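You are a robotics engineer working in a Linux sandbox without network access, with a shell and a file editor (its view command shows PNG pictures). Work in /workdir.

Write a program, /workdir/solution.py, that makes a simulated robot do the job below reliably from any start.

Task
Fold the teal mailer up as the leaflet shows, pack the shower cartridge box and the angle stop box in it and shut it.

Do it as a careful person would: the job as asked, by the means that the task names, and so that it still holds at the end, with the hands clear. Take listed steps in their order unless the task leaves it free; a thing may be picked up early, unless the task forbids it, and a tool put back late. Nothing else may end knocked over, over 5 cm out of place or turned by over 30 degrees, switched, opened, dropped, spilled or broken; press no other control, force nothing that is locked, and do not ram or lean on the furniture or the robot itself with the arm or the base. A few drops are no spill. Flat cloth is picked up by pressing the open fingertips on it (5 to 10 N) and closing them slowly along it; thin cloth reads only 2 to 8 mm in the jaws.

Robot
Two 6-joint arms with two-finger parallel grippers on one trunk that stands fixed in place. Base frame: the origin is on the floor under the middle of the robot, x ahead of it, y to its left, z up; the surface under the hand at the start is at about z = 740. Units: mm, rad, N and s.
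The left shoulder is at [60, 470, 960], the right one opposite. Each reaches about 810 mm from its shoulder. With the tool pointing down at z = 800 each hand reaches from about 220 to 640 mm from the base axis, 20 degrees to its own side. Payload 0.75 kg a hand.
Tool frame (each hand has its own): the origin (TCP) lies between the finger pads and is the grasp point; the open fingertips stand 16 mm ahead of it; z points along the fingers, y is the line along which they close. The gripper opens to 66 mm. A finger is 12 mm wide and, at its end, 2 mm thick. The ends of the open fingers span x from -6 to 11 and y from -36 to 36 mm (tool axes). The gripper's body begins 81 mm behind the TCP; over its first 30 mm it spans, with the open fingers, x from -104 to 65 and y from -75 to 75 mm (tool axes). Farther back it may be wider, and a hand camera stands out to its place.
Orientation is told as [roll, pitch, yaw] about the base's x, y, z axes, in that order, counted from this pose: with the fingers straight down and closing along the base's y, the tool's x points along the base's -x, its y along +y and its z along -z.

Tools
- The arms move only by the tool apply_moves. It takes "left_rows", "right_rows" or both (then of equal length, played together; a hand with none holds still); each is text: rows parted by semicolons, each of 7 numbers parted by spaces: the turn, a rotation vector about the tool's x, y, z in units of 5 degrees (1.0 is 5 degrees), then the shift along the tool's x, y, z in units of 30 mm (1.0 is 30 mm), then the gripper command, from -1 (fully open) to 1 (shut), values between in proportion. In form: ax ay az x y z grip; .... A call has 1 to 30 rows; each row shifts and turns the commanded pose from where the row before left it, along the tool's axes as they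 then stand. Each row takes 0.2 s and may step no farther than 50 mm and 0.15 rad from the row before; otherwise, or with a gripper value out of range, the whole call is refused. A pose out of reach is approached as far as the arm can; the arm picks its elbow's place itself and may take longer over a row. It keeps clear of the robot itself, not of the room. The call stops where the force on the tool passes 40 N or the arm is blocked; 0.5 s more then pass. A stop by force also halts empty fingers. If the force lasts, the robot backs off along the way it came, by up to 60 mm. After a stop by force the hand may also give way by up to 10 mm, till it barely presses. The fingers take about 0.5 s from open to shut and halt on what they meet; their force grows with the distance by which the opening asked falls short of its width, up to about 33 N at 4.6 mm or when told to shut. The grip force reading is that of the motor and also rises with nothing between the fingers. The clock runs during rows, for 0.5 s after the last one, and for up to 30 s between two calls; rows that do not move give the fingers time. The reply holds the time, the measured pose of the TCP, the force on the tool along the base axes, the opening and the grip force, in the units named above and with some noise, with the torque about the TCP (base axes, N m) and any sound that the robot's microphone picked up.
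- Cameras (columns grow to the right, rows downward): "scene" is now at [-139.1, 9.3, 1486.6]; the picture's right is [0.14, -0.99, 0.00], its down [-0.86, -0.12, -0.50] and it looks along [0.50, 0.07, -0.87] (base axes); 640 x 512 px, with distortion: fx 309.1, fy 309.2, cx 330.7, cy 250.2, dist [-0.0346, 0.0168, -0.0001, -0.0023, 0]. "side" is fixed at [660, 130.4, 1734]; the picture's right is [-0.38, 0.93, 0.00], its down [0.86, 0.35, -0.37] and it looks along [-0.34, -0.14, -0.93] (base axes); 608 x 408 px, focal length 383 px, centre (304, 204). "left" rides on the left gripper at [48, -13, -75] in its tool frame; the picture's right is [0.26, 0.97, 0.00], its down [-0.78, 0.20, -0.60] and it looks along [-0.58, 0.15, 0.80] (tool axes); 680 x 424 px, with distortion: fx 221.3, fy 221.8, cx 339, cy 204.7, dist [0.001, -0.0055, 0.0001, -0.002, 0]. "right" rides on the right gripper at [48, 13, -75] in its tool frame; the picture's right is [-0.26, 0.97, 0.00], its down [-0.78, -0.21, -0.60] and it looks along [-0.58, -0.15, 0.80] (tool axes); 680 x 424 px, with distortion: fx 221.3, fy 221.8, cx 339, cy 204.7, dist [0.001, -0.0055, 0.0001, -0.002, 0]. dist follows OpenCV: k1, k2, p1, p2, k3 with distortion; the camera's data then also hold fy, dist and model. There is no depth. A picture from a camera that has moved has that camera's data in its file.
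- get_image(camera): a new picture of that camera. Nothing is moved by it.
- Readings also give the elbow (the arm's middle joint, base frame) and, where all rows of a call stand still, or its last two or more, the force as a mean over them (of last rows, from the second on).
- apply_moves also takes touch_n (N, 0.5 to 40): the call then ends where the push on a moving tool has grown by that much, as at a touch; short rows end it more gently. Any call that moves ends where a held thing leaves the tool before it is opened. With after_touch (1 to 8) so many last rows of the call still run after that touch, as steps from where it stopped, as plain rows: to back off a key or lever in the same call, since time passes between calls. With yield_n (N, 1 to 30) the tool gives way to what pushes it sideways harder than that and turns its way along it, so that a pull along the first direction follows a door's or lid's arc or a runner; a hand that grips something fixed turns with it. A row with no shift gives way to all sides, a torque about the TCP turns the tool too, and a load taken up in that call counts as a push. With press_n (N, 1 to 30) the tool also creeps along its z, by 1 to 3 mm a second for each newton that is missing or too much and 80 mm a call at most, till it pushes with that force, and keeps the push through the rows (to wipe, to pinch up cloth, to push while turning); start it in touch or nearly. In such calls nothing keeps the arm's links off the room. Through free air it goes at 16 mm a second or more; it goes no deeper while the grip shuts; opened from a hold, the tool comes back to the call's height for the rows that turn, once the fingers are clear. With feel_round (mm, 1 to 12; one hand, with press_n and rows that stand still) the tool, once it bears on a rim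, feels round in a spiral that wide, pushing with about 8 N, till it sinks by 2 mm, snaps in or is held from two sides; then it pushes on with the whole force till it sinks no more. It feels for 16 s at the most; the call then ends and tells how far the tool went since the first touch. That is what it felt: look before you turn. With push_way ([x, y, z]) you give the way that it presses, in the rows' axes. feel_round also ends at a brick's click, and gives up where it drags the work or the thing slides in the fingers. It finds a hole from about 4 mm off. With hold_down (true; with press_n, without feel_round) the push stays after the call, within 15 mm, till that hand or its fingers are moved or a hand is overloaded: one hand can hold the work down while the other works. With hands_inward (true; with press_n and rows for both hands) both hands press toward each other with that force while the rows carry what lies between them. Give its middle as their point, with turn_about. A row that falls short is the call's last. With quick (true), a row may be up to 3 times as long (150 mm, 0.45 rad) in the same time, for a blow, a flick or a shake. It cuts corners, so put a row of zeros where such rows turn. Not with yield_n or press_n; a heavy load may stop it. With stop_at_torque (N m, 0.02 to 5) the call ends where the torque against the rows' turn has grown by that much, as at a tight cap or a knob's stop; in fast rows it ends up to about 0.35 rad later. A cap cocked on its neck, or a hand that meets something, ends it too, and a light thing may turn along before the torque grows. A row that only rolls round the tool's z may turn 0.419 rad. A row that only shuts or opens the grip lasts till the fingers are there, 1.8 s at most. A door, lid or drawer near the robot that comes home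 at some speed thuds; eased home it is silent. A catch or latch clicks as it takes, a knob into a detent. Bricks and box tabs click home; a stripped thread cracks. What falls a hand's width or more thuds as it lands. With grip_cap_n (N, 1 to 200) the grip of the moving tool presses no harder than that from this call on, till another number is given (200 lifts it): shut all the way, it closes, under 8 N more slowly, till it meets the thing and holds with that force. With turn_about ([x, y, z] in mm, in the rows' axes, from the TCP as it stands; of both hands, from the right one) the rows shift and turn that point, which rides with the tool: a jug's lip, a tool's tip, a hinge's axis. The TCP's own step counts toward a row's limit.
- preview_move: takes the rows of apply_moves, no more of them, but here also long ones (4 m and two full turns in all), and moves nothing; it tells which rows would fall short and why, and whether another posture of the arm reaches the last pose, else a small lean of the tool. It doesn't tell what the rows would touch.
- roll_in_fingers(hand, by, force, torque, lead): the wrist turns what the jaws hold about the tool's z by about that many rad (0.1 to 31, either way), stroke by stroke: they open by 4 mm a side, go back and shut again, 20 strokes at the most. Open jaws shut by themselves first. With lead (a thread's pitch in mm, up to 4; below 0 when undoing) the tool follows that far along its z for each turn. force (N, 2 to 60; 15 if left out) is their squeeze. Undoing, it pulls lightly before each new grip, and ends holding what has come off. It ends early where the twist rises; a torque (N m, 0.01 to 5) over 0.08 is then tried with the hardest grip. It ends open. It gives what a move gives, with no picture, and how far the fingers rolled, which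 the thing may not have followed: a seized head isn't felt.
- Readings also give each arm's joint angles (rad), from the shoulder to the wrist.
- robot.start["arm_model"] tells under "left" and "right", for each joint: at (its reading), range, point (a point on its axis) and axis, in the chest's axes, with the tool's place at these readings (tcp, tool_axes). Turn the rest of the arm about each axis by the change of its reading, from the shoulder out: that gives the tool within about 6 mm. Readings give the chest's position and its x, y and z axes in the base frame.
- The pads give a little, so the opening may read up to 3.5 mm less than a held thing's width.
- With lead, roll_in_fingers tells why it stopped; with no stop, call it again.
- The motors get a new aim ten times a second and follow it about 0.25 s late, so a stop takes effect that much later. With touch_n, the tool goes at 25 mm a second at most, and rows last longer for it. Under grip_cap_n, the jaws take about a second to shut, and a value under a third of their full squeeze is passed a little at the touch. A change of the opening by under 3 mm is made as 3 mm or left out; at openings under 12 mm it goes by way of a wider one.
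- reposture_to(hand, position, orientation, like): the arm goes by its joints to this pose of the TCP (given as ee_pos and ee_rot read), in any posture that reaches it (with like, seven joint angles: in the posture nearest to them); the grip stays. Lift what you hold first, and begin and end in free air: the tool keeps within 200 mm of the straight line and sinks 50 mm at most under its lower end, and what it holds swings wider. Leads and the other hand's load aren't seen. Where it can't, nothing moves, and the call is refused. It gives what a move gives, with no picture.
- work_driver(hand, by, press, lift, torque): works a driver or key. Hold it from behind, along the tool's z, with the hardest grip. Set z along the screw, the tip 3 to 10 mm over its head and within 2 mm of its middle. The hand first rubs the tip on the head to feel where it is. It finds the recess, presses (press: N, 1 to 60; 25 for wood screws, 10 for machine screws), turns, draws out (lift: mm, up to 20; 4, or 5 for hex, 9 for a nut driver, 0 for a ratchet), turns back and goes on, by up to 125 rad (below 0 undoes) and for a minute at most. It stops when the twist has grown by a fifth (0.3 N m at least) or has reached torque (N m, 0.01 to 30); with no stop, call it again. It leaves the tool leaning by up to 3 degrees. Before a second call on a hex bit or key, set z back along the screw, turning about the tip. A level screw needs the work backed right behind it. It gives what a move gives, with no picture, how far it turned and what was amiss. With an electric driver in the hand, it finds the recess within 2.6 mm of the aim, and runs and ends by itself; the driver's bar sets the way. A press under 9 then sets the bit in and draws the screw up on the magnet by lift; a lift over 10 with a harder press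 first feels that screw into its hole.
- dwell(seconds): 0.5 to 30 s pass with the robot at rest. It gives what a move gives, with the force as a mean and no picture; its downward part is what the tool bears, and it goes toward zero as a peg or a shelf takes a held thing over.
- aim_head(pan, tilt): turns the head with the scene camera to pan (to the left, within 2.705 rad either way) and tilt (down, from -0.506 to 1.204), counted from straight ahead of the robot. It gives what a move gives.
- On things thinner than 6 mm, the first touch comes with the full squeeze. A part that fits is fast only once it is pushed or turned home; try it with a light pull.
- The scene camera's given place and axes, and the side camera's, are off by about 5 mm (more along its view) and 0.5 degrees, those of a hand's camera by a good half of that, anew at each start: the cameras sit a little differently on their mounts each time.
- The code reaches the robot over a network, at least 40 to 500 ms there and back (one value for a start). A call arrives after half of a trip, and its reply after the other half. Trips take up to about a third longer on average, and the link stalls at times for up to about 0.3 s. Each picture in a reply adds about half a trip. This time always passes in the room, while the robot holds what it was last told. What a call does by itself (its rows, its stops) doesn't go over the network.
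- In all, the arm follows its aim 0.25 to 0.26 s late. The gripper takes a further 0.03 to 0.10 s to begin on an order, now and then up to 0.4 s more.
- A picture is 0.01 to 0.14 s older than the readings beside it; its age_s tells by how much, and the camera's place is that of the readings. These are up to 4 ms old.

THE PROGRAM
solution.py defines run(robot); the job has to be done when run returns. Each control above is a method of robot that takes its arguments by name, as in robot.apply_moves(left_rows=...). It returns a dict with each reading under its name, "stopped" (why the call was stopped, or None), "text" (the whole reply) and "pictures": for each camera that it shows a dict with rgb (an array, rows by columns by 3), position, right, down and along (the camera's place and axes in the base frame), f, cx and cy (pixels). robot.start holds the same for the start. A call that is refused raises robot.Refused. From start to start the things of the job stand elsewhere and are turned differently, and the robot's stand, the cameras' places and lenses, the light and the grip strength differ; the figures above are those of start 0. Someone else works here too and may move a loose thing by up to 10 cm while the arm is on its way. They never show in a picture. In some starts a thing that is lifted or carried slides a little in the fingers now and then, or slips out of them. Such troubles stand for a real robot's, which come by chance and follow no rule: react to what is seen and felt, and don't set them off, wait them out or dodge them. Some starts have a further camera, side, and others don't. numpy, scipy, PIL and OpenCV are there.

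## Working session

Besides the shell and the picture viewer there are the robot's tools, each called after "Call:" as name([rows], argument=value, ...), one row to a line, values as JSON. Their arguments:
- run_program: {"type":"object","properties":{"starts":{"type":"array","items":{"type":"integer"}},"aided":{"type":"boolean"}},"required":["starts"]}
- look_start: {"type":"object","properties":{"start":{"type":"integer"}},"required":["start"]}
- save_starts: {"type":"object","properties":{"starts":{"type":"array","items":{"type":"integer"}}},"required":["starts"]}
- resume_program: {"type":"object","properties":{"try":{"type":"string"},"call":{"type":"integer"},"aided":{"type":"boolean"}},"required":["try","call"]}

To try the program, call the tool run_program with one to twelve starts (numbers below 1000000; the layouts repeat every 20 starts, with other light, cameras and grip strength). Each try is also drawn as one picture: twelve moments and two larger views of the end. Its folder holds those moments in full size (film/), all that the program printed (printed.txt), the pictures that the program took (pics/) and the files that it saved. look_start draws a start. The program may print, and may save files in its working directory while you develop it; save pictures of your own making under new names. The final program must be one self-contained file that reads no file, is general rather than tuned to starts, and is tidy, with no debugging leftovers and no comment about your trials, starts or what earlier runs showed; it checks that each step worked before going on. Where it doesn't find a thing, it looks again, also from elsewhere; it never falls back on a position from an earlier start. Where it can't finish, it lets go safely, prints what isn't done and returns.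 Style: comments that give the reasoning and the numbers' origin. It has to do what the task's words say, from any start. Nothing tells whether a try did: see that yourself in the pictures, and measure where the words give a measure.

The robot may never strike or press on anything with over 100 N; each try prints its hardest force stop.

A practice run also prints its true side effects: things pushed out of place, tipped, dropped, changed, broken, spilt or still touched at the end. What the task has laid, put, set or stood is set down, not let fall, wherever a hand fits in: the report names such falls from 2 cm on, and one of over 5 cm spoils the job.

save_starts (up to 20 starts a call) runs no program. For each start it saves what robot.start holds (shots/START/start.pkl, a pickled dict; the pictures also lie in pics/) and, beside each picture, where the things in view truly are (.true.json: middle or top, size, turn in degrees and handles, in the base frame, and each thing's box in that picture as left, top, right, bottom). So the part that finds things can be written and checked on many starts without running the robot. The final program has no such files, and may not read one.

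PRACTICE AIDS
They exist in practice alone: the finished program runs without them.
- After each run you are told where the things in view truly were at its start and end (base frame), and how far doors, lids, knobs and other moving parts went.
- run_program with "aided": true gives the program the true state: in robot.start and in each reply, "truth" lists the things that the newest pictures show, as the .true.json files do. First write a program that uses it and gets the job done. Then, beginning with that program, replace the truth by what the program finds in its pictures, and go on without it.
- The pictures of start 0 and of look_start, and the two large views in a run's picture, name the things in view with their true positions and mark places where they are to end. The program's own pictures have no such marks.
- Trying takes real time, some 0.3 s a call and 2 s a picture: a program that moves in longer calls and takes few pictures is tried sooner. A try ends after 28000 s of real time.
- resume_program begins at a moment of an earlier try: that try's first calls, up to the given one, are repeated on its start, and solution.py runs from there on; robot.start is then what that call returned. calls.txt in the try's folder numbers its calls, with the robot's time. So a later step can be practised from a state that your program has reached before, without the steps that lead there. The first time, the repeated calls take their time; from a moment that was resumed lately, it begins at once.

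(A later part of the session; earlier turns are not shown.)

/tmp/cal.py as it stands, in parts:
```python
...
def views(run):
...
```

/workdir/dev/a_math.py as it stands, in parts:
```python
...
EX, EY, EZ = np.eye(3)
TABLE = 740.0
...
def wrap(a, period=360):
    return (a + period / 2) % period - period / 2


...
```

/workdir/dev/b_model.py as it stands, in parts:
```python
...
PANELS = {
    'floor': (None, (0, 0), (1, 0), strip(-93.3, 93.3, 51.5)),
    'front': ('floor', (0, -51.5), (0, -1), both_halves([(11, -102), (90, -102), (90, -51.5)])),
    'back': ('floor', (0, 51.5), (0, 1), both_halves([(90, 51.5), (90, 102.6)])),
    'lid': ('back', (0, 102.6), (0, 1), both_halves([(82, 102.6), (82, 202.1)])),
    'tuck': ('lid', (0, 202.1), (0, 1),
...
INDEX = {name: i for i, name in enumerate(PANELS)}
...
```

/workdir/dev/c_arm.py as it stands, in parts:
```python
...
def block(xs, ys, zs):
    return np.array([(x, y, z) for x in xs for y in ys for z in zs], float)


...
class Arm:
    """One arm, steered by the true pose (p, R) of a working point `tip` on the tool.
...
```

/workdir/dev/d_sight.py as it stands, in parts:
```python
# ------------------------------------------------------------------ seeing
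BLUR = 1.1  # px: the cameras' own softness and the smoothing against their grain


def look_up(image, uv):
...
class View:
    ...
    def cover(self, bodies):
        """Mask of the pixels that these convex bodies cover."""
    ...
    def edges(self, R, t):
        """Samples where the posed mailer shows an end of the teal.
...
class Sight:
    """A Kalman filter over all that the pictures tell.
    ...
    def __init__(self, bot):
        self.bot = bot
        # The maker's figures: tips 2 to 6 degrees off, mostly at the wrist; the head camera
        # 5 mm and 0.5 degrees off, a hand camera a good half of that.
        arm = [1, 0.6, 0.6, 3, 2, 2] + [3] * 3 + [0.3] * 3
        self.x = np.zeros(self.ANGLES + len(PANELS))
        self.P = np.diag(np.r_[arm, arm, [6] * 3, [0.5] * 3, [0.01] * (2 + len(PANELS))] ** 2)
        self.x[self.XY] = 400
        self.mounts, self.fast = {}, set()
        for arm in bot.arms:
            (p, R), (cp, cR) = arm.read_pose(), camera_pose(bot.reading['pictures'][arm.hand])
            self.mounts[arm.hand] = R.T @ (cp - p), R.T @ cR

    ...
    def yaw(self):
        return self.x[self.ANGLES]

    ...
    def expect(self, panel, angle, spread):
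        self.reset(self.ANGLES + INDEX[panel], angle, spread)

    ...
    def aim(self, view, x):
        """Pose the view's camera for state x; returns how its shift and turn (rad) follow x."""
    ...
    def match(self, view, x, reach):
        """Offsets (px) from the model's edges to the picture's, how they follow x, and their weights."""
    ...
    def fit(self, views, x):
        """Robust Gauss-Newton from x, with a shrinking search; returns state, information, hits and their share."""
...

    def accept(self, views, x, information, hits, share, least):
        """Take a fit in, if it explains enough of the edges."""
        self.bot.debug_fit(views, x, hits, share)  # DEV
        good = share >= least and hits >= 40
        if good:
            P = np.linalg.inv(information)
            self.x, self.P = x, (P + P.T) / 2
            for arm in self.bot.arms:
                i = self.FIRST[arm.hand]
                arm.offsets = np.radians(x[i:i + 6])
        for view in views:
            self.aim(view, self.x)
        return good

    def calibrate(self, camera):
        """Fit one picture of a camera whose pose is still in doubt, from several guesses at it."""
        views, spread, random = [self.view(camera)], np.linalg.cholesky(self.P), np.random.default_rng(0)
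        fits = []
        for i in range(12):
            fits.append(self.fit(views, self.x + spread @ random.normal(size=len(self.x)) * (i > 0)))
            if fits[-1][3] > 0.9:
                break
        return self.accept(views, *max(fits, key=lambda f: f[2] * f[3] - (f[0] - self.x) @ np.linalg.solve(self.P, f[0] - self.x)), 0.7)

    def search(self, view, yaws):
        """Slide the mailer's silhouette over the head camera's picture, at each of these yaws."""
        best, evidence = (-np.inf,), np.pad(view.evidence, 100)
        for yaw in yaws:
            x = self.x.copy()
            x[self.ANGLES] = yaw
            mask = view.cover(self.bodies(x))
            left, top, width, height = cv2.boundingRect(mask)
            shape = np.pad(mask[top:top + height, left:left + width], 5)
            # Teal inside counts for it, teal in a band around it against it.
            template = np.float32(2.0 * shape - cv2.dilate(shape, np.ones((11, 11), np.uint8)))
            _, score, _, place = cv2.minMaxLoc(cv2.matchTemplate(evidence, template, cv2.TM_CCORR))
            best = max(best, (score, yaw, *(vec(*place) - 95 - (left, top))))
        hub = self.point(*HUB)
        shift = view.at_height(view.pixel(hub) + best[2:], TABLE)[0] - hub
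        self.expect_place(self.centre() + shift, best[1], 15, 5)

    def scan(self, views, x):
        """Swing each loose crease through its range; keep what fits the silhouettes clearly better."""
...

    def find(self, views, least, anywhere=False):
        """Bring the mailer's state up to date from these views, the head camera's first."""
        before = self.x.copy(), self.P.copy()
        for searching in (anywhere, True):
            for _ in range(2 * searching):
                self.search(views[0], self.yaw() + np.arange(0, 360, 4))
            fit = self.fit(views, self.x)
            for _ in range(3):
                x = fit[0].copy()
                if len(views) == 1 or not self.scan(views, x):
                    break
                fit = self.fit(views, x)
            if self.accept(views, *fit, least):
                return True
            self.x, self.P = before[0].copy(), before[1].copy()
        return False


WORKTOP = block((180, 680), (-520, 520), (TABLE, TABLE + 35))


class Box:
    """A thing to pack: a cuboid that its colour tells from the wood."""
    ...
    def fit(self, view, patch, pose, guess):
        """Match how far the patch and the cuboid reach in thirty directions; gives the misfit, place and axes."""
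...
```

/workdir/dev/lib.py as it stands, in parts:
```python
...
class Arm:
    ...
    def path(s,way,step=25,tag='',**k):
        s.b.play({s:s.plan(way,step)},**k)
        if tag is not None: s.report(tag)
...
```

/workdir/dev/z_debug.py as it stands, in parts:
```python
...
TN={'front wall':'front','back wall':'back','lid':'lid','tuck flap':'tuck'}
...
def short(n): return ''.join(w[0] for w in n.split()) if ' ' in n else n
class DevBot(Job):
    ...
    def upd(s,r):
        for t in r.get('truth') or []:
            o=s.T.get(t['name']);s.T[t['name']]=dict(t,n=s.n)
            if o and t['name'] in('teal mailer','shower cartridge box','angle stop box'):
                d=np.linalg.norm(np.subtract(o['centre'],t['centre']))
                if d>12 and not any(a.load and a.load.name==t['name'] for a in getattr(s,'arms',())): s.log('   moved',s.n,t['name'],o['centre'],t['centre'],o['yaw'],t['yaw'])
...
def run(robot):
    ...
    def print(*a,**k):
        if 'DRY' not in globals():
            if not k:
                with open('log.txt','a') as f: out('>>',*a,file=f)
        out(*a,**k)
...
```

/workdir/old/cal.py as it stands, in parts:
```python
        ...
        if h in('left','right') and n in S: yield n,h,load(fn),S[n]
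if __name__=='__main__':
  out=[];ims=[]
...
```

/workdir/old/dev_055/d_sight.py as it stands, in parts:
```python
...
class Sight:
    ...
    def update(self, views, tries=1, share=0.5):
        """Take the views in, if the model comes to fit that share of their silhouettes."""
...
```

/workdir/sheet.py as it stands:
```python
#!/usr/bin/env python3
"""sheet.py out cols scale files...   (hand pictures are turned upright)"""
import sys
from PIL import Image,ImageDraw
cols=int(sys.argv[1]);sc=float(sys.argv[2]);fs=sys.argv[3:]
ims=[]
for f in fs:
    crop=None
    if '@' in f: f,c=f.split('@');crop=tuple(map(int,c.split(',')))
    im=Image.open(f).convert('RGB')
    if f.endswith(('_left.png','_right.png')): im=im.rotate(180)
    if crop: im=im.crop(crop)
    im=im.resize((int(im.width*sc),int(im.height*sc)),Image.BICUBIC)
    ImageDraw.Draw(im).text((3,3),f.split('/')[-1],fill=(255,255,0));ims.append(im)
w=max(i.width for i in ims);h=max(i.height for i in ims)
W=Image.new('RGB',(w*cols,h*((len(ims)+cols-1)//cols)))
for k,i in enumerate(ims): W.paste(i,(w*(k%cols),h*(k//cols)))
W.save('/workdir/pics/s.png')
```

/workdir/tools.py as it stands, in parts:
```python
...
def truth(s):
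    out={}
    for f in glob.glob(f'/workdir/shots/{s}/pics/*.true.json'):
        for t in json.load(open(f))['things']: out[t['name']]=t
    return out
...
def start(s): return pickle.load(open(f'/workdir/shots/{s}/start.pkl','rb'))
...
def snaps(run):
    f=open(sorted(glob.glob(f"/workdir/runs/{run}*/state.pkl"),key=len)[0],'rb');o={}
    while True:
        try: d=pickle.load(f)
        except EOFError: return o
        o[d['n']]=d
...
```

```bash
cd /workdir && python3 - <<'E'
import re
f='dev/d_sight.py';s=open(f).read()
a=s.index("    def accept(self, views, x, information, hits, share, least):");b=s.index("    def calibrate(self, camera):")
s=s[:a]+'''    def accept(self, views, x, information, hits, share, least):
        """Take a fit in, if it explains enough of the edges."""
        self.bot.debug_fit(views, x, hits, share)  # DEV
        good = share >= least and hits >= 40 * len(views)
        if good:
            P = np.linalg.inv(information)
            self.x, self.P, self.seen = x, (P + P.T) / 2, x.copy()
            for arm in self.bot.arms:
                i = self.FIRST[arm.hand]
                arm.offsets = np.radians(x[i:i + 6])
        for view in views:
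            self.aim(view, self.x)
        return good

    def confirms(self, view):
        """Whether the picture shows the mailer just where it is believed to be."""
        offset, _, worth = self.match(view, self.x, 3)[:3]
        return worth[np.abs(offset) < 1.5].sum() > 0.75 * worth.sum()

'''+s[b:]
s=s.replace("        self.mounts, self.fast = {}, set()\n","        self.mounts, self.fast, self.seen = {}, set(), self.x.copy()\n")
s=s.replace("best, evidence = (-np.inf,), np.pad(view.evidence, 100)","best, evidence = (-np.inf,), np.pad(view.evidence * view.cover([WORKTOP, WORKTOP + 170 * EZ]), 100)")
a=s.index("    def find(self, views, least, anywhere=False):");b=s.index("WORKTOP = block")
s=s[:a]+'''    def fits(self, views):
        """A fit from the present belief, and further ones as long as the silhouettes call for other angles."""
        found = [self.fit(views, self.x)]
        while len(views) > 1 and len(found) < 4:
            x = found[-1][0].copy()
            if not self.scan(views, x):
                break
            found.append(self.fit(views, x))
        return found

    def find(self, views, least, anywhere=False):
        """Bring the mailer's state up to date from these views, the head camera's first.

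        The last step may have worked or not, and it may have pushed the mailer away: the best fit decides.
        """
        expected, fits = (self.x, self.P), []
        stepped = [name for name in list(PANELS)[1:] if name not in self.fast
                   and abs((self.x - self.seen)[self.ANGLES + INDEX[name]]) > 5]
        for searching in (anywhere, True):
            for undone in ([], stepped)[:1 + bool(stepped)]:
                self.x, self.P = expected[0].copy(), expected[1].copy()
                for name in undone:
                    self.expect(name, self.seen[self.ANGLES + INDEX[name]], 10)
                yaws = self.yaw() + (np.arange(0, 360, 4) if anywhere else np.arange(-88, 89, 4))
                for _ in range(2 * searching):
                    self.search(views[0], yaws)
                fits += self.fits(views)
                best = max(fits, key=lambda fit: fit[2] * fit[3])
                if best[3] > 0.9:
                    break
            if best[3] > max(least, 0.72):
                break
        self.x, self.P = expected
        return self.accept(views, *best, least)


'''+s[b:]
s=s.replace("WORKTOP = block((180, 680), (-520, 520), (TABLE, TABLE + 35))\n\n\n","")
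s=s.replace("BLUR = 1.1  # px: the cameras' own softness and the smoothing against their grain\n","BLUR = 1.1  # px: the cameras' own softness and the smoothing against their grain\nWORKTOP = block((180, 680), (-520, 520), (TABLE, TABLE + 35))\n")
open(f,'w').write(s)
E
cat > replay.py <<'E'
"""replay.py RUN [from to]: run the present vision code over each recorded survey, from the recorded belief"""
import sys,glob,pickle,time,os,re
import numpy as np,cv2
sys.path.insert(0,'/workdir')
from tools import snaps
G={}
exec(''.join(open(f).read() for f in sorted(glob.glob('/workdir/dev/[a-z]_*.py'))),G)
globals().update({k:v for k,v in G.items() if not k.startswith('__') and k!='run'})
def lv(f):
    d=pickle.load(open(f,'rb'));d['rgb']=cv2.imdecode(d['rgb'],1);return d
class Replay(Job):
    def __init__(s,run):
        s.dir=sorted(glob.glob(f'/workdir/runs/{run}*'),key=len)[0];s.snaps=snaps(run);d=s.snaps[min(s.snaps)]
        s.files={int(f.split('/')[-1][1:4]):f for f in glob.glob(s.dir+'/v*.pkl')}
        st=pickle.load(open('/workdir/shots/%d/start.pkl'%(int(run.split('start')[1])%20),'rb'))
        s.robot=None;s.reading=st;s.arms=s.left,s.right=Arm(s,'left'),Arm(s,'right');s.sight=Sight(s)
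        for a,v in zip(s.arms,d['parts']): a.kin.__dict__.update(v['kin'])
        s.draw=False
    def cam(s,n): return s.files[n].split('_')[-1][:-4] if n in s.files else None
    def picture(s,camera):
        s.n+=1;s.reading=s.snaps[s.n-1]['bot']['reading'];d=lv(s.files[s.n]);s.T=d['T'];return d
    def truth(s): return {TN[k[12:]]:(t['now'],s.n-t['n']) for k,t in s.T.items() if k[12:] in TN}
    def debug_fit(s,views,x,hits,share):
        t=s.truth();o=''
        if 'teal mailer' in s.T: m=s.T['teal mailer'];d=x[30:33]-np.r_[m['centre'][:2],m['yaw']];d[2]=wrap(d[2]);o='d(%.0f %.0f %.1f)'%tuple(d)
        s.err={k:x[32+INDEX[k]]-v for k,(v,age) in t.items() if k not in s.sight.fast}
        o+=''.join(f' {short(k)}={x[32+INDEX[k]]:.0f}/{t[k][0]:.0f}' for k,e in s.err.items() if abs(e)>2.5)
        s.line=f"#{s.n} {hits} {share:.2f} {o}";s.share=share
        if s.draw:
            for v in views:
                off,J,_,uv,_=s.sight.match(v,x,3);im=v.rgb.copy();im[v.usable<.5]//=2;im=cv2.resize(im,None,fx=2,fy=2,interpolation=cv2.INTER_CUBIC)
                for p,e in zip(uv,off): cv2.circle(im,tuple(np.round(p*2+.5).astype(int)),1,(255,255,0) if abs(e)<1.5 else (255,0,0),-1)
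                cv2.imwrite('/workdir/pics/o%03d_%s.jpg'%(s.n,v.camera),im[::-1,::-1,::-1] if v.camera!='scene' else im[...,::-1])
    def groups(s): return [n for n in sorted(s.files) if (s.cam(n),s.cam(n+1),s.cam(n+2))==('scene','left','right')]
    def load(s,n):
        S=s.sight;d=s.snaps[n-1]['parts'];S.__dict__.update({k:(v.copy() if hasattr(v,'copy') else v) for k,v in d[2].items()})
        for a,v in zip(s.arms,d): a.offsets=v['offsets']
        if 'seen' not in d[2]:
            prev=[m for m in s.groups() if m<n-4]
            S.seen=s.snaps[min(k for k in s.snaps if k>=prev[-1]+2)]['parts'][2]['x'] if prev else S.x.copy()
        s.n=n-1
    def step(s,n):
        s.load(n);s.views=[s.sight.view(c) for c in('scene','left','right')];return s.sight.find(s.views,.6)
if __name__=='__main__':
    b=Replay(sys.argv[1]);lo,hi=map(int,sys.argv[2:4]) if len(sys.argv)>3 else (0,9999)
    for n in b.groups():
        if lo<=n+2<=hi:
            b.draw=lo==hi;t=time.time();ok=b.step(n)
            if os.environ.get('ALL') or lo==hi or b.share<.72 or max(map(abs,b.err.values()),default=0)>6: print(sys.argv[1][-3:],b.line,'' if ok else 'REFUSED','%.0fs'%(time.time()-t),flush=True)
E
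time (printf '%s\n' "057_start203 490 560" "057_start202 480 512" "057_start208 420 590" "057_start207 390 470" "057_start204 310 390" "057_start213 540 730" "057_start216 325 400" "057_start200 325 400" | OMP_NUM_THREADS=1 xargs -P 2 -L1 python3 replay.py | sort | cut -c1-170)
```

```text
200 #349 483 0.77 d(3 -2 0.1) front=77/91 ir=90/67 rr=90/29 back=80/91 wl=2/5  5s
200 #379 483 0.79 d(3 -2 0.6) front=77/92 ir=90/67 rr=28/24 back=80/91  5s
202 #509 111 0.18 d(-31 6 -6.7) wl=33/82 lid=-3/23 tuck=32/-17 wr=2/90 REFUSED 4s
203 #519 83 0.23 d(42 33 -90.2) tuck=84/-5 lid=96/29 wl=12/4 REFUSED 4s
203 #527 252 0.61 d(-5 -0 179.6) tuck=0/-5 lid=86/29 wl=91/4  2s
203 #531 244 0.63 d(-5 -0 179.3) tuck=1/-5 lid=86/29 wl=91/4  3s
203 #539 276 0.68 d(-5 -0 179.5) tuck=1/-5 lid=86/29 wl=91/4  2s
203 #543 236 0.60 d(-5 0 179.4) tuck=1/-5 lid=86/29 wl=91/4  3s
203 #551 251 0.62 d(-5 -0 179.5) tuck=1/-5 lid=86/29 wl=91/4  3s
203 #555 241 0.62 d(-5 -0 179.3) tuck=1/-5 lid=86/29 wl=91/4  3s
204 #319 501 0.84 d(1 1 -0.2) or=56/53 rr=-1/13 back=75/80 ir=70/59 fer=90/87  11s
204 #350 481 0.84 d(0 -0 -0.0) or=56/53 rr=8/13 back=81/91 fer=90/87 fel=89/86  5s
204 #382 465 0.77 d(1 -0 0.3) rr=23/13 back=81/90 ir=89/80 wl=-1/2  5s
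207 #399 474 0.79 d(0 3 -0.6) bel=77/73 ber=67/88 lid=-1/-4 rr=48/37 ir=90/74 back=76/92 fer=73/87 front=81/86 fel=89/71  5s
207 #430 444 0.75 d(1 3 -0.3) ber=67/88 lid=-1/-5 rr=48/29 ir=90/74 back=76/93 fer=73/87 front=81/90 fel=88/72  5s
207 #462 471 0.73 d(-0 2 -0.1) ber=68/88 rr=90/24 ir=90/74 back=77/93 fer=74/87 front=81/91 fel=87/73  10s
208 #423 411 0.79 d(-6 3 0.4) tuck=2/-7  2s
208 #442 414 0.79 d(-7 1 0.7) wr=96/92 tuck=1/-7  2s
208 #562 305 0.66 d(-9 3 0.9) wr=95/92  3s
213 #585 387 0.72 d(-1 -3 -0.8) lid=4/1 wl=93/88 wr=94/91  5s
213 #606 359 0.62 d(-2 -5 -1.2) wl=94/88  3s
213 #645 353 0.64 d(-1 -3 -1.3) tuck=44/48 lid=53/50 wl=94/88  3s
213 #684 330 0.63 d(-1 -6 -0.5) tuck=45/48 wl=92/88  3s
213 #722 348 0.58 d(-1 -6 -0.9) tuck=45/48 REFUSED 3s
213 #726 379 0.66 d(-2 -4 -0.8) wl=92/88  3s
216 #330 481 0.85 d(-2 6 -0.0) ir=49/12 rr=-3/36 or=60/57 wl=18/20  10s
216 #362 526 0.93 d(-1 5 -0.1) ir=90/96 rr=90/83 wl=18/21  2s
real	1m14.319s
user	2m21.762s
sys	0m0.573s
```

```bash
cd /workdir && python3 replay.py 057_start207 399 399 && python3 sheet.py 2 0.55 pics/o399_left.jpg@200,100,1160,800 pics/o399_right.jpg@200,100,1160,800 && python3 - <<'E'
import pickle
for n,c in((397,'scene'),(398,'left'),(399,'right')):
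    T=pickle.load(open(f'/workdir/runs/057_start207/v{n}_{c}.pkl','rb'))['T'];print([(k[12:],t['now'],t['n']) for k,t in T.items() if k[12:] in('back wall','front wall','lid')])
E
```

```text
207 #399 474 0.79 d(0 3 -0.6) bel=77/73 ber=67/88 lid=-1/-4 rr=48/37 ir=90/74 back=76/92 fer=73/87 front=81/86 fel=89/71  5s
[('lid', -4.3, 393), ('back wall', 91.8, 394), ('front wall', 86.1, 394)]
[('lid', -4.3, 393), ('back wall', 91.8, 394), ('front wall', 86.1, 394)]
[('lid', -4.3, 393), ('back wall', 91.8, 394), ('front wall', 86.1, 394)]
```

View /workdir/pics/s.png

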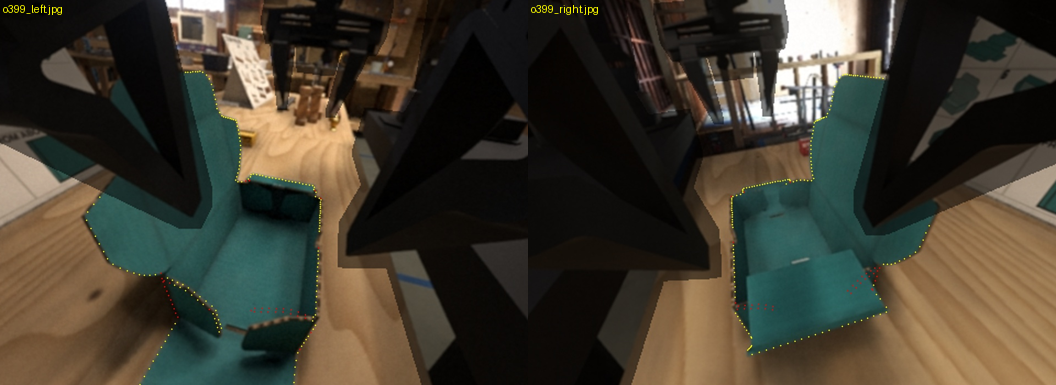

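```bash
cd /workdir && wc -l dev/[a-f]_*.py dev/z_debug.py && cat dev/f_job.py | sed -n 1,420p
```

```text
   70 dev/a_math.py
   94 dev/b_model.py
  228 dev/c_arm.py
  425 dev/d_sight.py
   66 dev/e_bot.py
  822 dev/f_job.py
   97 dev/z_debug.py
 1802 total

# ------------------------------------------------------------------ the job
# Pairs of spots on small outer flaps, opposite each other.
FAR_SPOTS = [((-180, 0), (180, 0)), ((0, 228), (0, -76)), ((-112, -74), (112, 74)), ((112, -74), (-112, 74))]
WORK_SPOT, WORK_YAW = vec(353, 0, TABLE), -90
WAITING_SPOTS = {'left': vec(495, 335, TABLE), 'right': vec(495, -375, TABLE)}
TURNING_SPOT = vec(378, -40, TABLE)  # that circle clears the leaflet and both boxes here


def spring(angle):
    """Degrees by which a crease springs back from this bend."""
    return min(angle, 10.6 + 0.36 * angle)


def strain(angle, rest):
    """A crease's moment at this angle, in N mm for each mm of its length."""
    return 1.15 * np.clip((angle - rest) / spring(overbend(rest)), 0, 1)


def overbend(rest):
    """The bend from which a crease springs back to `rest`."""
    return 16.6 + rest / 0.64


class Job(Bot):
    def __init__(self, robot):
        super().__init__(robot)
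        self.boxes = Box('shower cartridge box', (80, 36, 34), (1, -2, 0.5)), Box('angle stop box', (58, 44, 32), (0, 1, -2.1))
        self.views, self.attempt = [], 0

    # --- looking
    def park(self, *arms):
        """Out of the head camera's way."""
        for arm in arms:
            arm.work_with(TIP)
        self.fly({arm: arm.swing_way(vec(330, -arm.side * 400, 960), slant(EY * arm.side, 80, arm.side), opening=OPEN)
                  for arm in arms})

    def view_way(self, arm, out, ahead, height, dip):
        """The way to a pose beside the working spot from which the hand's camera sees the mailer."""
        R = frame(slant(EY * arm.side, dip, 1)[:, 2], EX)
        arm.work_with(TIP)
        return arm.swing_way(WORK_SPOT + vec(ahead, -arm.side * out, height), min((R, R @ rot(EZ, 180)), key=lambda R: R[2, 0]), opening=OPEN)

    def survey(self):
        """Look the mailer over with all three cameras; if they do not make it out, again from elsewhere."""
        self.sight.loosen()
        for pose, least in (((135, -20, 150, 65), 0.6), ((200, 0, 130, 50), 0.55), ((170, 20, 210, 70), 0.45)):
            ways = {arm: self.view_way(arm, *pose) for arm in self.arms if not arm.force.any()}
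            self.fly(ways)
            self.views = [self.sight.view(camera) for camera in ('scene', 'left', 'right')]
            if self.sight.find(self.views, least):
                return
        raise Trouble('the cameras do not make out the mailer')

    def find_blank(self):
        self.park(*self.arms)
        for pan, tilt in ((0, 0.9), (0.4, 1.05), (-0.4, 1.05), (0, 1.05)):
            if self.sight.find([self.sight.view('scene')], 0.6, anywhere=True):
                return
            self.call('aim_head', pan=pan, tilt=tilt)
        raise Trouble('the flat mailer is not to be seen')

    def locate(self, box, arm):
        """Find a box with the head camera, or else with the hand's from above its side of the table."""
        self.park(arm)
        if box.find(self.sight.view('scene')):
            return
        for x, y in ((340, 320), (480, 320), (380, 150)):
            p = vec(x, -arm.side * y, TABLE + 220)
            arm.fly(arm.swing_way(p, self.upright(arm, p, EY)))
            if box.find(self.sight.view(arm.hand)):
                return
        raise Trouble(f'the {box.name} is not to be seen')

    def calibrate(self):
        """Show each hand camera the flat blank from several sides, to learn the arm's errors."""
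        middle = self.sight.point(0, 45, 0)
        spot = vec(np.clip(middle[0] - 50, 310, 390), np.clip(middle[1], -70, 70), TABLE)
        for arm in self.arms:
            s, seen = arm.side, 0
            arm.work_with(TIP)
            # out to the side, forward, height, turn of the heading, dip, roll about the fingers
            for out, ahead, height, turn, dip, roll in (
                    (90, -10, 150, 0, 85, 0), (60, 0, 80, -45, 80, -30), (60, 20, 70, 0, 55, -60),
                    (110, 0, 70, 0, 40, 0), (50, 30, 60, 20, 45, 0), (30, 10, 60, 10, 65, 50),
                    (80, 0, 70, -10, 75, 85), (60, -20, 120, 0, 70, 10)):
                R = slant(heading(s * (90 + turn)), dip, s) @ rot(EZ, s * roll)
                try:
                    arm.fly(arm.swing_way(spot + vec(ahead, -s * out, height), R))
                except OutOfReach:
                    continue
                seen += self.sight.calibrate(arm.hand)
            self.park(arm)
            if seen < 4:
                raise Trouble(f'the {arm.hand} camera does not make out the blank')

    def touch_down(self, spots, push, opening=0):
        """Set the fingertips on the card; spots gives each arm its place and tool axes."""
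        for arm, (_, R) in spots.items():
            arm.work_with(TIP + 6 * EX if opening else TIP - EY * np.sign(R[2, 1]) * 2)
        self.fly({arm: arm.swing_way(p + 70 * EZ, R, opening=opening) for arm, (p, R) in spots.items()})
        self.fly({arm: [dict(p=p + 7 * EZ)] for arm, (p, _) in spots.items()}, within=2)
        self.play({arm: [dict(p=p, force=-2 * EZ, step=4), dict(force=-push * EZ, n=2)] for arm, (p, _) in spots.items()})

    def lift_off(self, *arms, by=60):
        self.fly({arm: [dict(n=2), dict(p=arm.p + 8 * EZ, step=4), dict(p=arm.p + by * EZ)] for arm in arms})

    def drag(self, spots, shift, turn, push=5):
        """Shift and turn the mailer about its hub under the fingertips, which grip it better than the table does."""
        sight = self.sight
        hub = sight.point(*HUB)

        def carried(p, t):
            return hub + shift * t + rot(EZ, turn * t) @ (p - hub)

        self.touch_down(spots, push)
        # The card creeps behind the fingers by about an eighth of the way, more if they hurry.
        steps = np.linspace(0, 1.12 + 2 / max(abs(turn), np.linalg.norm(shift), 6), 3 + int(max(np.linalg.norm(shift) / 4, abs(turn) / 1.5)))
        self.play({arm: [dict(p=carried(p, t), force=push * (0.6 * unit(carried(p, t + 0.01) - carried(p, t)) - EZ))
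                         for t in steps[1:]] for arm, (p, _) in spots.items()})
        self.say('drag %s %.0f' % (shift, turn), *spots)
        self.lift_off(*spots)
        sight.expect_place(carried(sight.centre(), 1), sight.yaw() + turn, 12, 6)

    def placed(self, slack):
        off = np.r_[(self.sight.centre() - WORK_SPOT)[:2], wrap(WORK_YAW - self.sight.yaw())]
        return (np.abs(off) < vec(5, 12, 4) * (1 + slack)).all()

    def drag_blank(self):
        """One stroke that brings the flat blank nearer to the working pose."""
        sight = self.sight
        hub, left = sight.point(*HUB), wrap(WORK_YAW - sight.yaw())
        shift = (WORK_SPOT + rot(EZ, WORK_YAW) @ HUB if abs(left) <= 50 else TURNING_SPOT) - hub
        # One finger only shifts the blank; it takes two, far apart, to turn it.
        if np.linalg.norm(shift) > 50 or abs(left) < 4:
            turn, spots = 0, {self.left if hub[1] + shift[1] / 2 > 0 else self.right: hub + CARD * EZ}
        else:
            turn = np.clip(left, -50, 50)
            pairs = [[sight.point(*spot, CARD) for spot in pair[::way]] for pair in FAR_SPOTS for way in (1, -1)]
            pair = max(pairs, key=lambda p: unit(p[0] - p[1]) @ heading(90 - 0.56 * turn))
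            # Set down a little behind, the fingers creep over the middles of their flaps.
            spots = {arm: p - np.cross(EZ, p - hub) * np.radians(turn) / 16 for arm, p in zip(self.arms, pair)}
        # The hands lean away from the robot's deck at near spots, from the leaflet at far ones.
        self.drag({arm: (p, slant(heading(arm.side * (90 + (380 - p[0]) / 9)), 60, arm.side)) for arm, p in spots.items()}, shift, turn)

    def pin(self, arm, x, y, way, dip, push, flip=1):
        self.touch_down({arm: (self.sight.point(x, y, CARD), slant(way, dip, arm.side * flip))}, push)

    def abreast(self, arm, dip):
        """Tool axes for reaching in from the arm's own side, the fingers side by side, the bulky part on top."""
        X, Y, _ = self.sight.axes()
        R = frame(slant(-arm.side * X, dip, 1)[:, 2], Y)
        return min((R, R @ rot(EZ, 180)), key=lambda R: R[2, 0])

    def hold_flap(self, arm):
        """Hold the blank down by the flat outer wall on the arm's own side, between the ears."""
        if not arm.force.any():
            self.touch_down({arm: (self.sight.point(arm.side * 114, -15, CARD), self.abreast(arm, 41))}, 16, 30)

    def pinch(self, arm, crease, out, length, start, end, up=None, squeeze=(7, 10), press=11):
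        """Fold a flap up with one hand: one fingertip pins the card, the other pad takes the flap's edge.

        crease: a point on it; out: the level way from there to the flap; start, end: the flap's angles.
        """
        back = 6
        pin, axis = crease - out * back + CARD * EZ, np.cross(out, EZ)
        # Of the two ways round, take the one that leaves the wrist's roll nearer to its middle.
        up = up or min((1, -1), key=lambda up: abs(arm.kin.posture(pin, slant(-out, 90, up))[5]))
        along = max(length * sind(start) - 0.3, 0)

        def grasp(angle):
            x, z = back + length * cosd(angle) + 1.5 * sind(angle), length * sind(angle) - 1.5 * cosd(angle) - 1.2
            tilt = np.degrees(np.arctan2(z, x) - np.arcsin(along / np.hypot(x, z)))
            return rot(axis, tilt) @ slant(-out, 90, up), np.sqrt(x * x + z * z - along ** 2) - 0.1 * along

        def pose(R, width):
            return dict(p=pin - R[:, 1] * up * (width - span) / 2, R=R)

        R, span = grasp(start)
        arm.work_with(TIP + EY * up * span / 2)
        wide = min(span + 8, OPEN)
        over = pose(R, wide)['p']
        arm.fly(arm.swing_way(over + (25 + along) * EZ, R, opening=wide))
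        arm.fly([dict(p=over + 5 * EZ)], within=1.2)
        arm.follow([dict(p=over, force=-2 * EZ, step=3), dict(force=-press * EZ, n=2)])
        self.S['w'] = span
        arm.follow([dict(p=pin, opening=span - 11, n=5)], grip_cap_n=squeeze[0])
        o = f'pinch w{arm.gap():.1f}/{span:.1f} F{arm.felt()[2]:.0f} |'
        for i, angle in enumerate(np.linspace(start, end, 2 + int((end - start) / 11))[1:]):
            R, width = grasp(angle)
            self.S['w'] = width
            arm.follow([dict(pose(R, width), opening=width - 12, n=2)], grip_cap_n=squeeze[i > 0])
            o += f' {angle:.0f}:{self.tr()} w{arm.gap() - width:.0f}'
            if arm.gap() < width - 9:
                break
        self.S['w'] = 0
        # Take the weight off first: a finger that opens while it presses digs into the card.
        wide = min(arm.gap() + 12, OPEN)
        clear = pose(R, wide)['p'] + 5 * EZ
        arm.follow([dict(force=0 * EZ, opening=arm.gap(), n=2), dict(p=arm.p + 5 * EZ, n=2), dict(p=clear, opening=wide, n=2)])
        arm.fly([dict(p=arm.p + 55 * EZ)])
        self.say(o)

    def sweep(self, arm, holder, way):
        """Play a way with forces, the holder bracing against their level part."""
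        down, ways = holder.force[2] * EZ, {arm: [dict(point, n=1, step=50) for point in way]}
        if down.any():
            ways[holder] = [dict(force=down - 0.4 * point['force'] * vec(1, 1, 0)) for point in way]
        if not self.play(ways) and down.any():
            holder.go(force=down, n=2)

    def hold_front(self, arm, x, lean=18):
        """Grip the upright front wall by its faces; returns the grip's place and axes."""
        sight = self.sight
        p = sight.posed('front', vec(x, -80, CARD / 2), {})[0]
        Q = sight.posed('front', EZ, {'front': max(sight.angle('front'), 80)})[1]
        down = rot(Q[:, 2], lean * arm.side) @ Q[:, 1]
        R = min((frame(down, Q[:, 2] * s) for s in (1, -1)), key=lambda R: abs(arm.kin.posture(p, R)[5]))
        arm.work_with(TIP)
        arm.fly(arm.swing_way(p - 55 * down, R, opening=30))
        arm.fly([dict(p=p)], within=2)
        arm.follow([dict(opening=0, n=4)], grip_cap_n=200)
        return p, R

    def start_back(self, arm, holder, top=60):
        """The back wall has no free edge, so it is pinned flat and the floor is swung up from it."""
        sight, side = self.sight, arm.side
        X, Y, _ = sight.axes()
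        self.pin(holder, -side * 60, 72, rot(EZ, -20 * side) @ X * side, 47, 10)
        p, R = self.hold_front(arm, side * 52)
        crease = sight.point(0, 51.5, CARD / 2)

        def swung(angle):
            Q = rot(X, -angle)
            return dict(p=crease + Q @ (p - crease), R=rot(X, -0.8 * angle) @ R,
                        force=Q @ EZ * strain(angle, 0) * 180 / 103)

        arm.follow([swung(angle) for angle in np.linspace(0, top, 13)[1:]])
        self.say('swung', arm, holder)
        rest = top - spring(top)
        arm.follow([dict(swung(angle), force=0 * EZ) for angle in np.linspace(top, rest, 6)[1:]])
        holder.fly([dict(n=2), dict(p=holder.p + 8 * EZ, step=4), dict(p=holder.p + 110 * EZ - side * 110 * X)])
        arm.fly([dict(swung(angle), force=0 * EZ) for angle in np.linspace(rest, 0, 6)[1:]])
        # Left alone now, the blank may tip over onto its lid.
        self.hold_flap(holder)
        arm.fly([dict(opening=30, n=3), dict(p=p - 60 * R[:, 2])])
        sight.expect('back', rest, 5)
        self.say('back started')

    def push_back(self, arm, holder, top, hold=30):
        """Take the lid between the open fingers, from the side, and carry it over until the back wall is at `top`."""
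        sight, side = self.sight, arm.side
        X, Y, _ = sight.axes()
        rest = sight.angle('back')
        self.hold_flap(holder)
        along = slant(rot(EZ, -5 * side) @ X * -side, 16, side)[:, 2]

        def touch(angle, bent, clear=0):
            # The finger slides toward the crease as it goes, so that its friction holds the floor down.
            reach = np.interp(angle, (25, 135), (176, 140))
            p, Q = sight.posed('lid', vec(side * 68, reach, -clear), {'back': angle, 'lid': sight.angle('lid') + 9 * bent})
            roll = np.interp(angle, (25, 135), (35, 86))  # as far as the wrist's range allows
            return dict(p=p, R=frame(along, side * rot(X, roll) @ EZ), force=Q[:, 2] * 2 * bent)

        arm.work_with(TIP - EY * side * OPEN / 2)
        first = touch(rest, 0, 18)
        arm.fly(arm.swing_way(first['p'] + side * 80 * X + 60 * EZ, first['R'], opening=OPEN))
        arm.fly([dict(p=first['p'] + side * 75 * X), dict(p=first['p'])])
        for part in np.array_split(np.linspace(rest, top, 27), 3):
            self.sweep(arm, holder, [touch(angle, strain(angle, rest) / 1.15) for angle in part])
            self.say('push %.0f' % part[-1], arm, holder)
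        for _ in range(hold // 30):
            self.call('dwell', seconds=30)
            self.say('held', arm)
        rest = top - spring(top)
        self.sweep(arm, holder, [touch(angle, strain(angle, rest) / 1.15) for angle in np.linspace(top, rest - 12, 14)])
        self.say('back', arm, holder)
        self.fly({arm: [dict(p=arm.p + side * 90 * X)],
                  holder: [dict(n=2), dict(p=holder.p + 8 * EZ, step=4), dict(p=holder.p + 70 * EZ - side * 100 * X)]})
        sight.expect('back', rest, 5)
        self.say('back')

    def push_front(self, arm, holder, top, hold=30):
        sight, side = self.sight, arm.side
        X, Y, _ = sight.axes()
        rest = sight.angle('front')
        self.pin(holder, -side * 50, 20, side * X, 45, 11)

        def touch(angle):
            edge, Q = sight.posed('front', vec(side * 35, -102, 0), {'front': angle})
            slope = max(angle, 84)
            steep = np.interp(angle, (30, 60), (0.8, 0.3))
            return dict(p=edge - 9 * (EZ * sind(slope) - Y * cosd(slope)),
                        force=(Q[:, 2] + steep * Q[:, 1]) * strain(angle, rest) * 180 / 45)

        R = frame(-EZ, Y * side)
        R = min((R, R @ rot(EZ, 180)), key=lambda R: -R[:, 0] @ X * side)
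        arm.work_with(TIP - EY * 20 * np.sign(R[:, 1] @ Y))
        first = touch(rest)['p'] - 8 * Y
        arm.fly(arm.swing_way(first + 60 * EZ, R, opening=40))
        arm.fly([dict(p=first)], within=2)
        for part in np.array_split(np.linspace(rest, top, 24), 3):
            self.sweep(arm, holder, [touch(angle) for angle in part])
            self.say('push %.0f' % part[-1], arm, holder)
        for _ in range(hold // 30):
            self.call('dwell', seconds=30)
            self.say('held', arm)
        rest = top - spring(top)
        self.sweep(arm, holder, [dict(touch(angle), force=0 * EZ) for angle in np.linspace(top, rest - 10, 9)])
        self.lift_off(arm, holder, by=70)
        sight.expect('front', rest, 5)
        self.say('front')

    def unpin(self, holder):
        back = -holder.R[:, 2]
        return [dict(n=2), dict(p=holder.p + 8 * back, step=4), dict(p=holder.p + 110 * back)]

    def push_ears(self, arm, holder, top=150, hold=20):
        """Fold one side's ears in with the open fingers side by side; in the end they wedge both ears at once."""
        sight, side = self.sight, arm.side
        X, Y, _ = sight.axes()
        self.hold_flap(holder)
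        R = self.abreast(arm, 36)
        arm.work_with(TIP)

        def touch(wall, angle):
            way, ear = (1 if wall == 'back' else -1), wall + ' ear' + END[side]
            # Sliding down the ear, the finger's friction holds the floor on the table.
            # Pushed any higher, the ear would pull its wall past upright and jam on the floor.
            height, reach = np.interp(angle, (0, top), (20, 14)), np.interp(angle, (40, 110), (127, 124))
            lean = np.interp(angle, (0, 20, 110, top), (0, 7, 7, 0))
            p, Q = sight.posed(ear, vec(side * reach, way * (51.5 + height), 0), {ear: angle, wall: min(sight.angle(wall) + lean, 88)})
            x, y, z = sight.axes() @ (p - Q[:, 2] * np.interp(angle, (90, 150), (0, 2.5)) - sight.centre())
            opening = min(2 * way * y, OPEN)
            return dict(p=sight.point(x, y - way * opening / 2, z), opening=opening,
                        force=Q[:, 2] * np.interp(angle, (0, 20, 90, 120), (0, 1.5, 1.5, 0)) - side * X * np.interp(angle, (90, 120), (0, 1.5)))

        for wall, last in (('back', 125), ('front', top)):
            first = touch(wall, -16)
            clear = first['p'] + side * 45 * X
            arm.fly(arm.swing_way(clear + 50 * EZ, R, opening=OPEN) if wall == 'back' else [dict(p=arm.p + side * 45 * X, opening=OPEN)])
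            arm.fly([dict(p=clear), dict(p=first['p'])], within=3)
            for part in np.array_split(np.linspace(-10, last, 27), 3):
                self.sweep(arm, holder, [touch(wall, angle) for angle in part])
                self.say('ear %.0f' % part[-1], arm, holder)
            if wall == 'front':
                self.call('dwell', seconds=hold)
                self.say('held', arm)
            self.sweep(arm, holder, [dict(touch(wall, angle), force=0 * EZ) for angle in np.linspace(last, 45, 10)])
            self.say('ear', arm)
        self.fly({arm: [dict(p=arm.p + side * 30 * X + 20 * EZ), dict(p=arm.p + side * 60 * X + 80 * EZ)], holder: self.unpin(holder)})
        for wall in ('front', 'back'):
            sight.expect(wall + ' ear' + END[side], 90, 8)

    def side_edge(self, side, angles, y=0):
        """The side flap's free edge at these angles of its three creases."""
        return self.sight.posed('inner' + END[side], vec(side * 199.5, y, 0),
                                {name + END[side]: angle for name, angle in zip(('outer', 'rim', 'inner'), angles)})

    def raise_side(self, arm, holder):
        """Run the lower of the open fingers under the side flap and lift it upright."""
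        sight, side = self.sight, arm.side
        X = sight.axes()[0] * side
        rests = vec(*(sight.angle(name + END[side]) for name in ('outer', 'rim', 'inner')))
        dip = 30

        def touch(outer, bent, depth=20):
            angles = vec(outer, *(rests[1:] + 8 * bent))
            edge, Q = self.side_edge(side, angles, -10)
            slope = max(angles.sum(), dip - 6)
            p = edge - depth * (X * cosd(slope) + EZ * sind(slope))
            return dict(p=np.r_[p[:2], max(p[2], TABLE + 3.5)], force=Q[:, 2] * 1.3 * bent)

        arm.work_with(TIP - EY * side * OPEN / 2)
        first = touch(rests[0], 0)['p']
        first[2] = max(first[2] - 8, TABLE + 2.5)
        arm.fly(arm.swing_way(first + 35 * X + 50 * EZ, slant(-X, dip, side), opening=OPEN))
        arm.fly([dict(p=first + 35 * X + 4 * EZ)], within=1.5)
        arm.follow([dict(p=first + 30 * X), dict(p=first, step=4)])
        self.say('under', arm)
        for part in np.array_split(np.linspace(rests[0], 97, 24), 3):
            self.sweep(arm, holder, [touch(angle, strain(angle, rests[0]) / 1.15) for angle in part])
            self.say('side %.0f' % part[-1], arm, holder)
        self.call('dwell', seconds=10)
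        self.sweep(arm, holder, [touch(angle, 0) for angle in np.linspace(90, 35, 10)])
        arm.fly([dict(p=arm.p + 45 * X), dict(p=arm.p + 55 * X + 70 * EZ)])
        sight.expect('outer' + END[side], 50, 6)
        self.say('side')

    def roll_side(self, arm, holder):
        """One finger rolls the inner wall over; the other then closes on the outer wall from outside."""
        sight, side = self.sight, arm.side
        X = sight.axes()[0] * side
        rests = vec(*(sight.angle(name + END[side]) for name in ('outer', 'rim', 'inner')))

        def touch(angles, clear=0, depth=None):
            total = sum(angles)
            dip, depth = np.interp(total, (70, 130, 180, 235), (78, 70, 70, 95)), depth or np.interp(total, (110, 160, 220), (16, 20, 18))
            edge, Q = self.side_edge(side, angles, -23)
            slope = max(total, dip + 17)
            tip = edge - depth * (X * cosd(slope) + EZ * sind(slope)) + clear * X
            R = slant(-X, dip, -side)
            outward = side * R[:, 1]
            thick = np.interp(total, (150, 210), (2, 0))
            opening = min((95 - (tip - sight.centre()) @ X) / sind(dip), OPEN) if total > 175 else OPEN
            return dict(p=tip + outward * (opening / 2 + thick), R=R, opening=opening,
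                        force=Q[:, 2] * np.interp(total, (rests.sum(), 120, 180, 230), (0, 2, 2.5, 0)))

        arm.work_with(TIP)
        first = touch(rests, 14)
        arm.fly(arm.swing_way(first['p'] + 50 * EZ, first['R'], opening=OPEN))
        arm.fly([dict(p=first['p'])], within=2)
        stages = [rests, (90, rests[1] + 10, rests[2] + 10), (90, 90, max(rests[2] + 12, 25)), (90, 97, 50)]
        for a, b in zip(stages, stages[1:]):
            self.sweep(arm, holder, [touch(angles) for angles in np.linspace(a, b, 13)[1:]])
            self.say('roll %s' % np.array(b), arm, holder)
            if b is stages[2] and sight.angle('outer' + END[-side]) > 60:
                # The hands would meet from here on, and the flap is now pushed downward anyway.
                holder.fly(self.unpin(holder))
```

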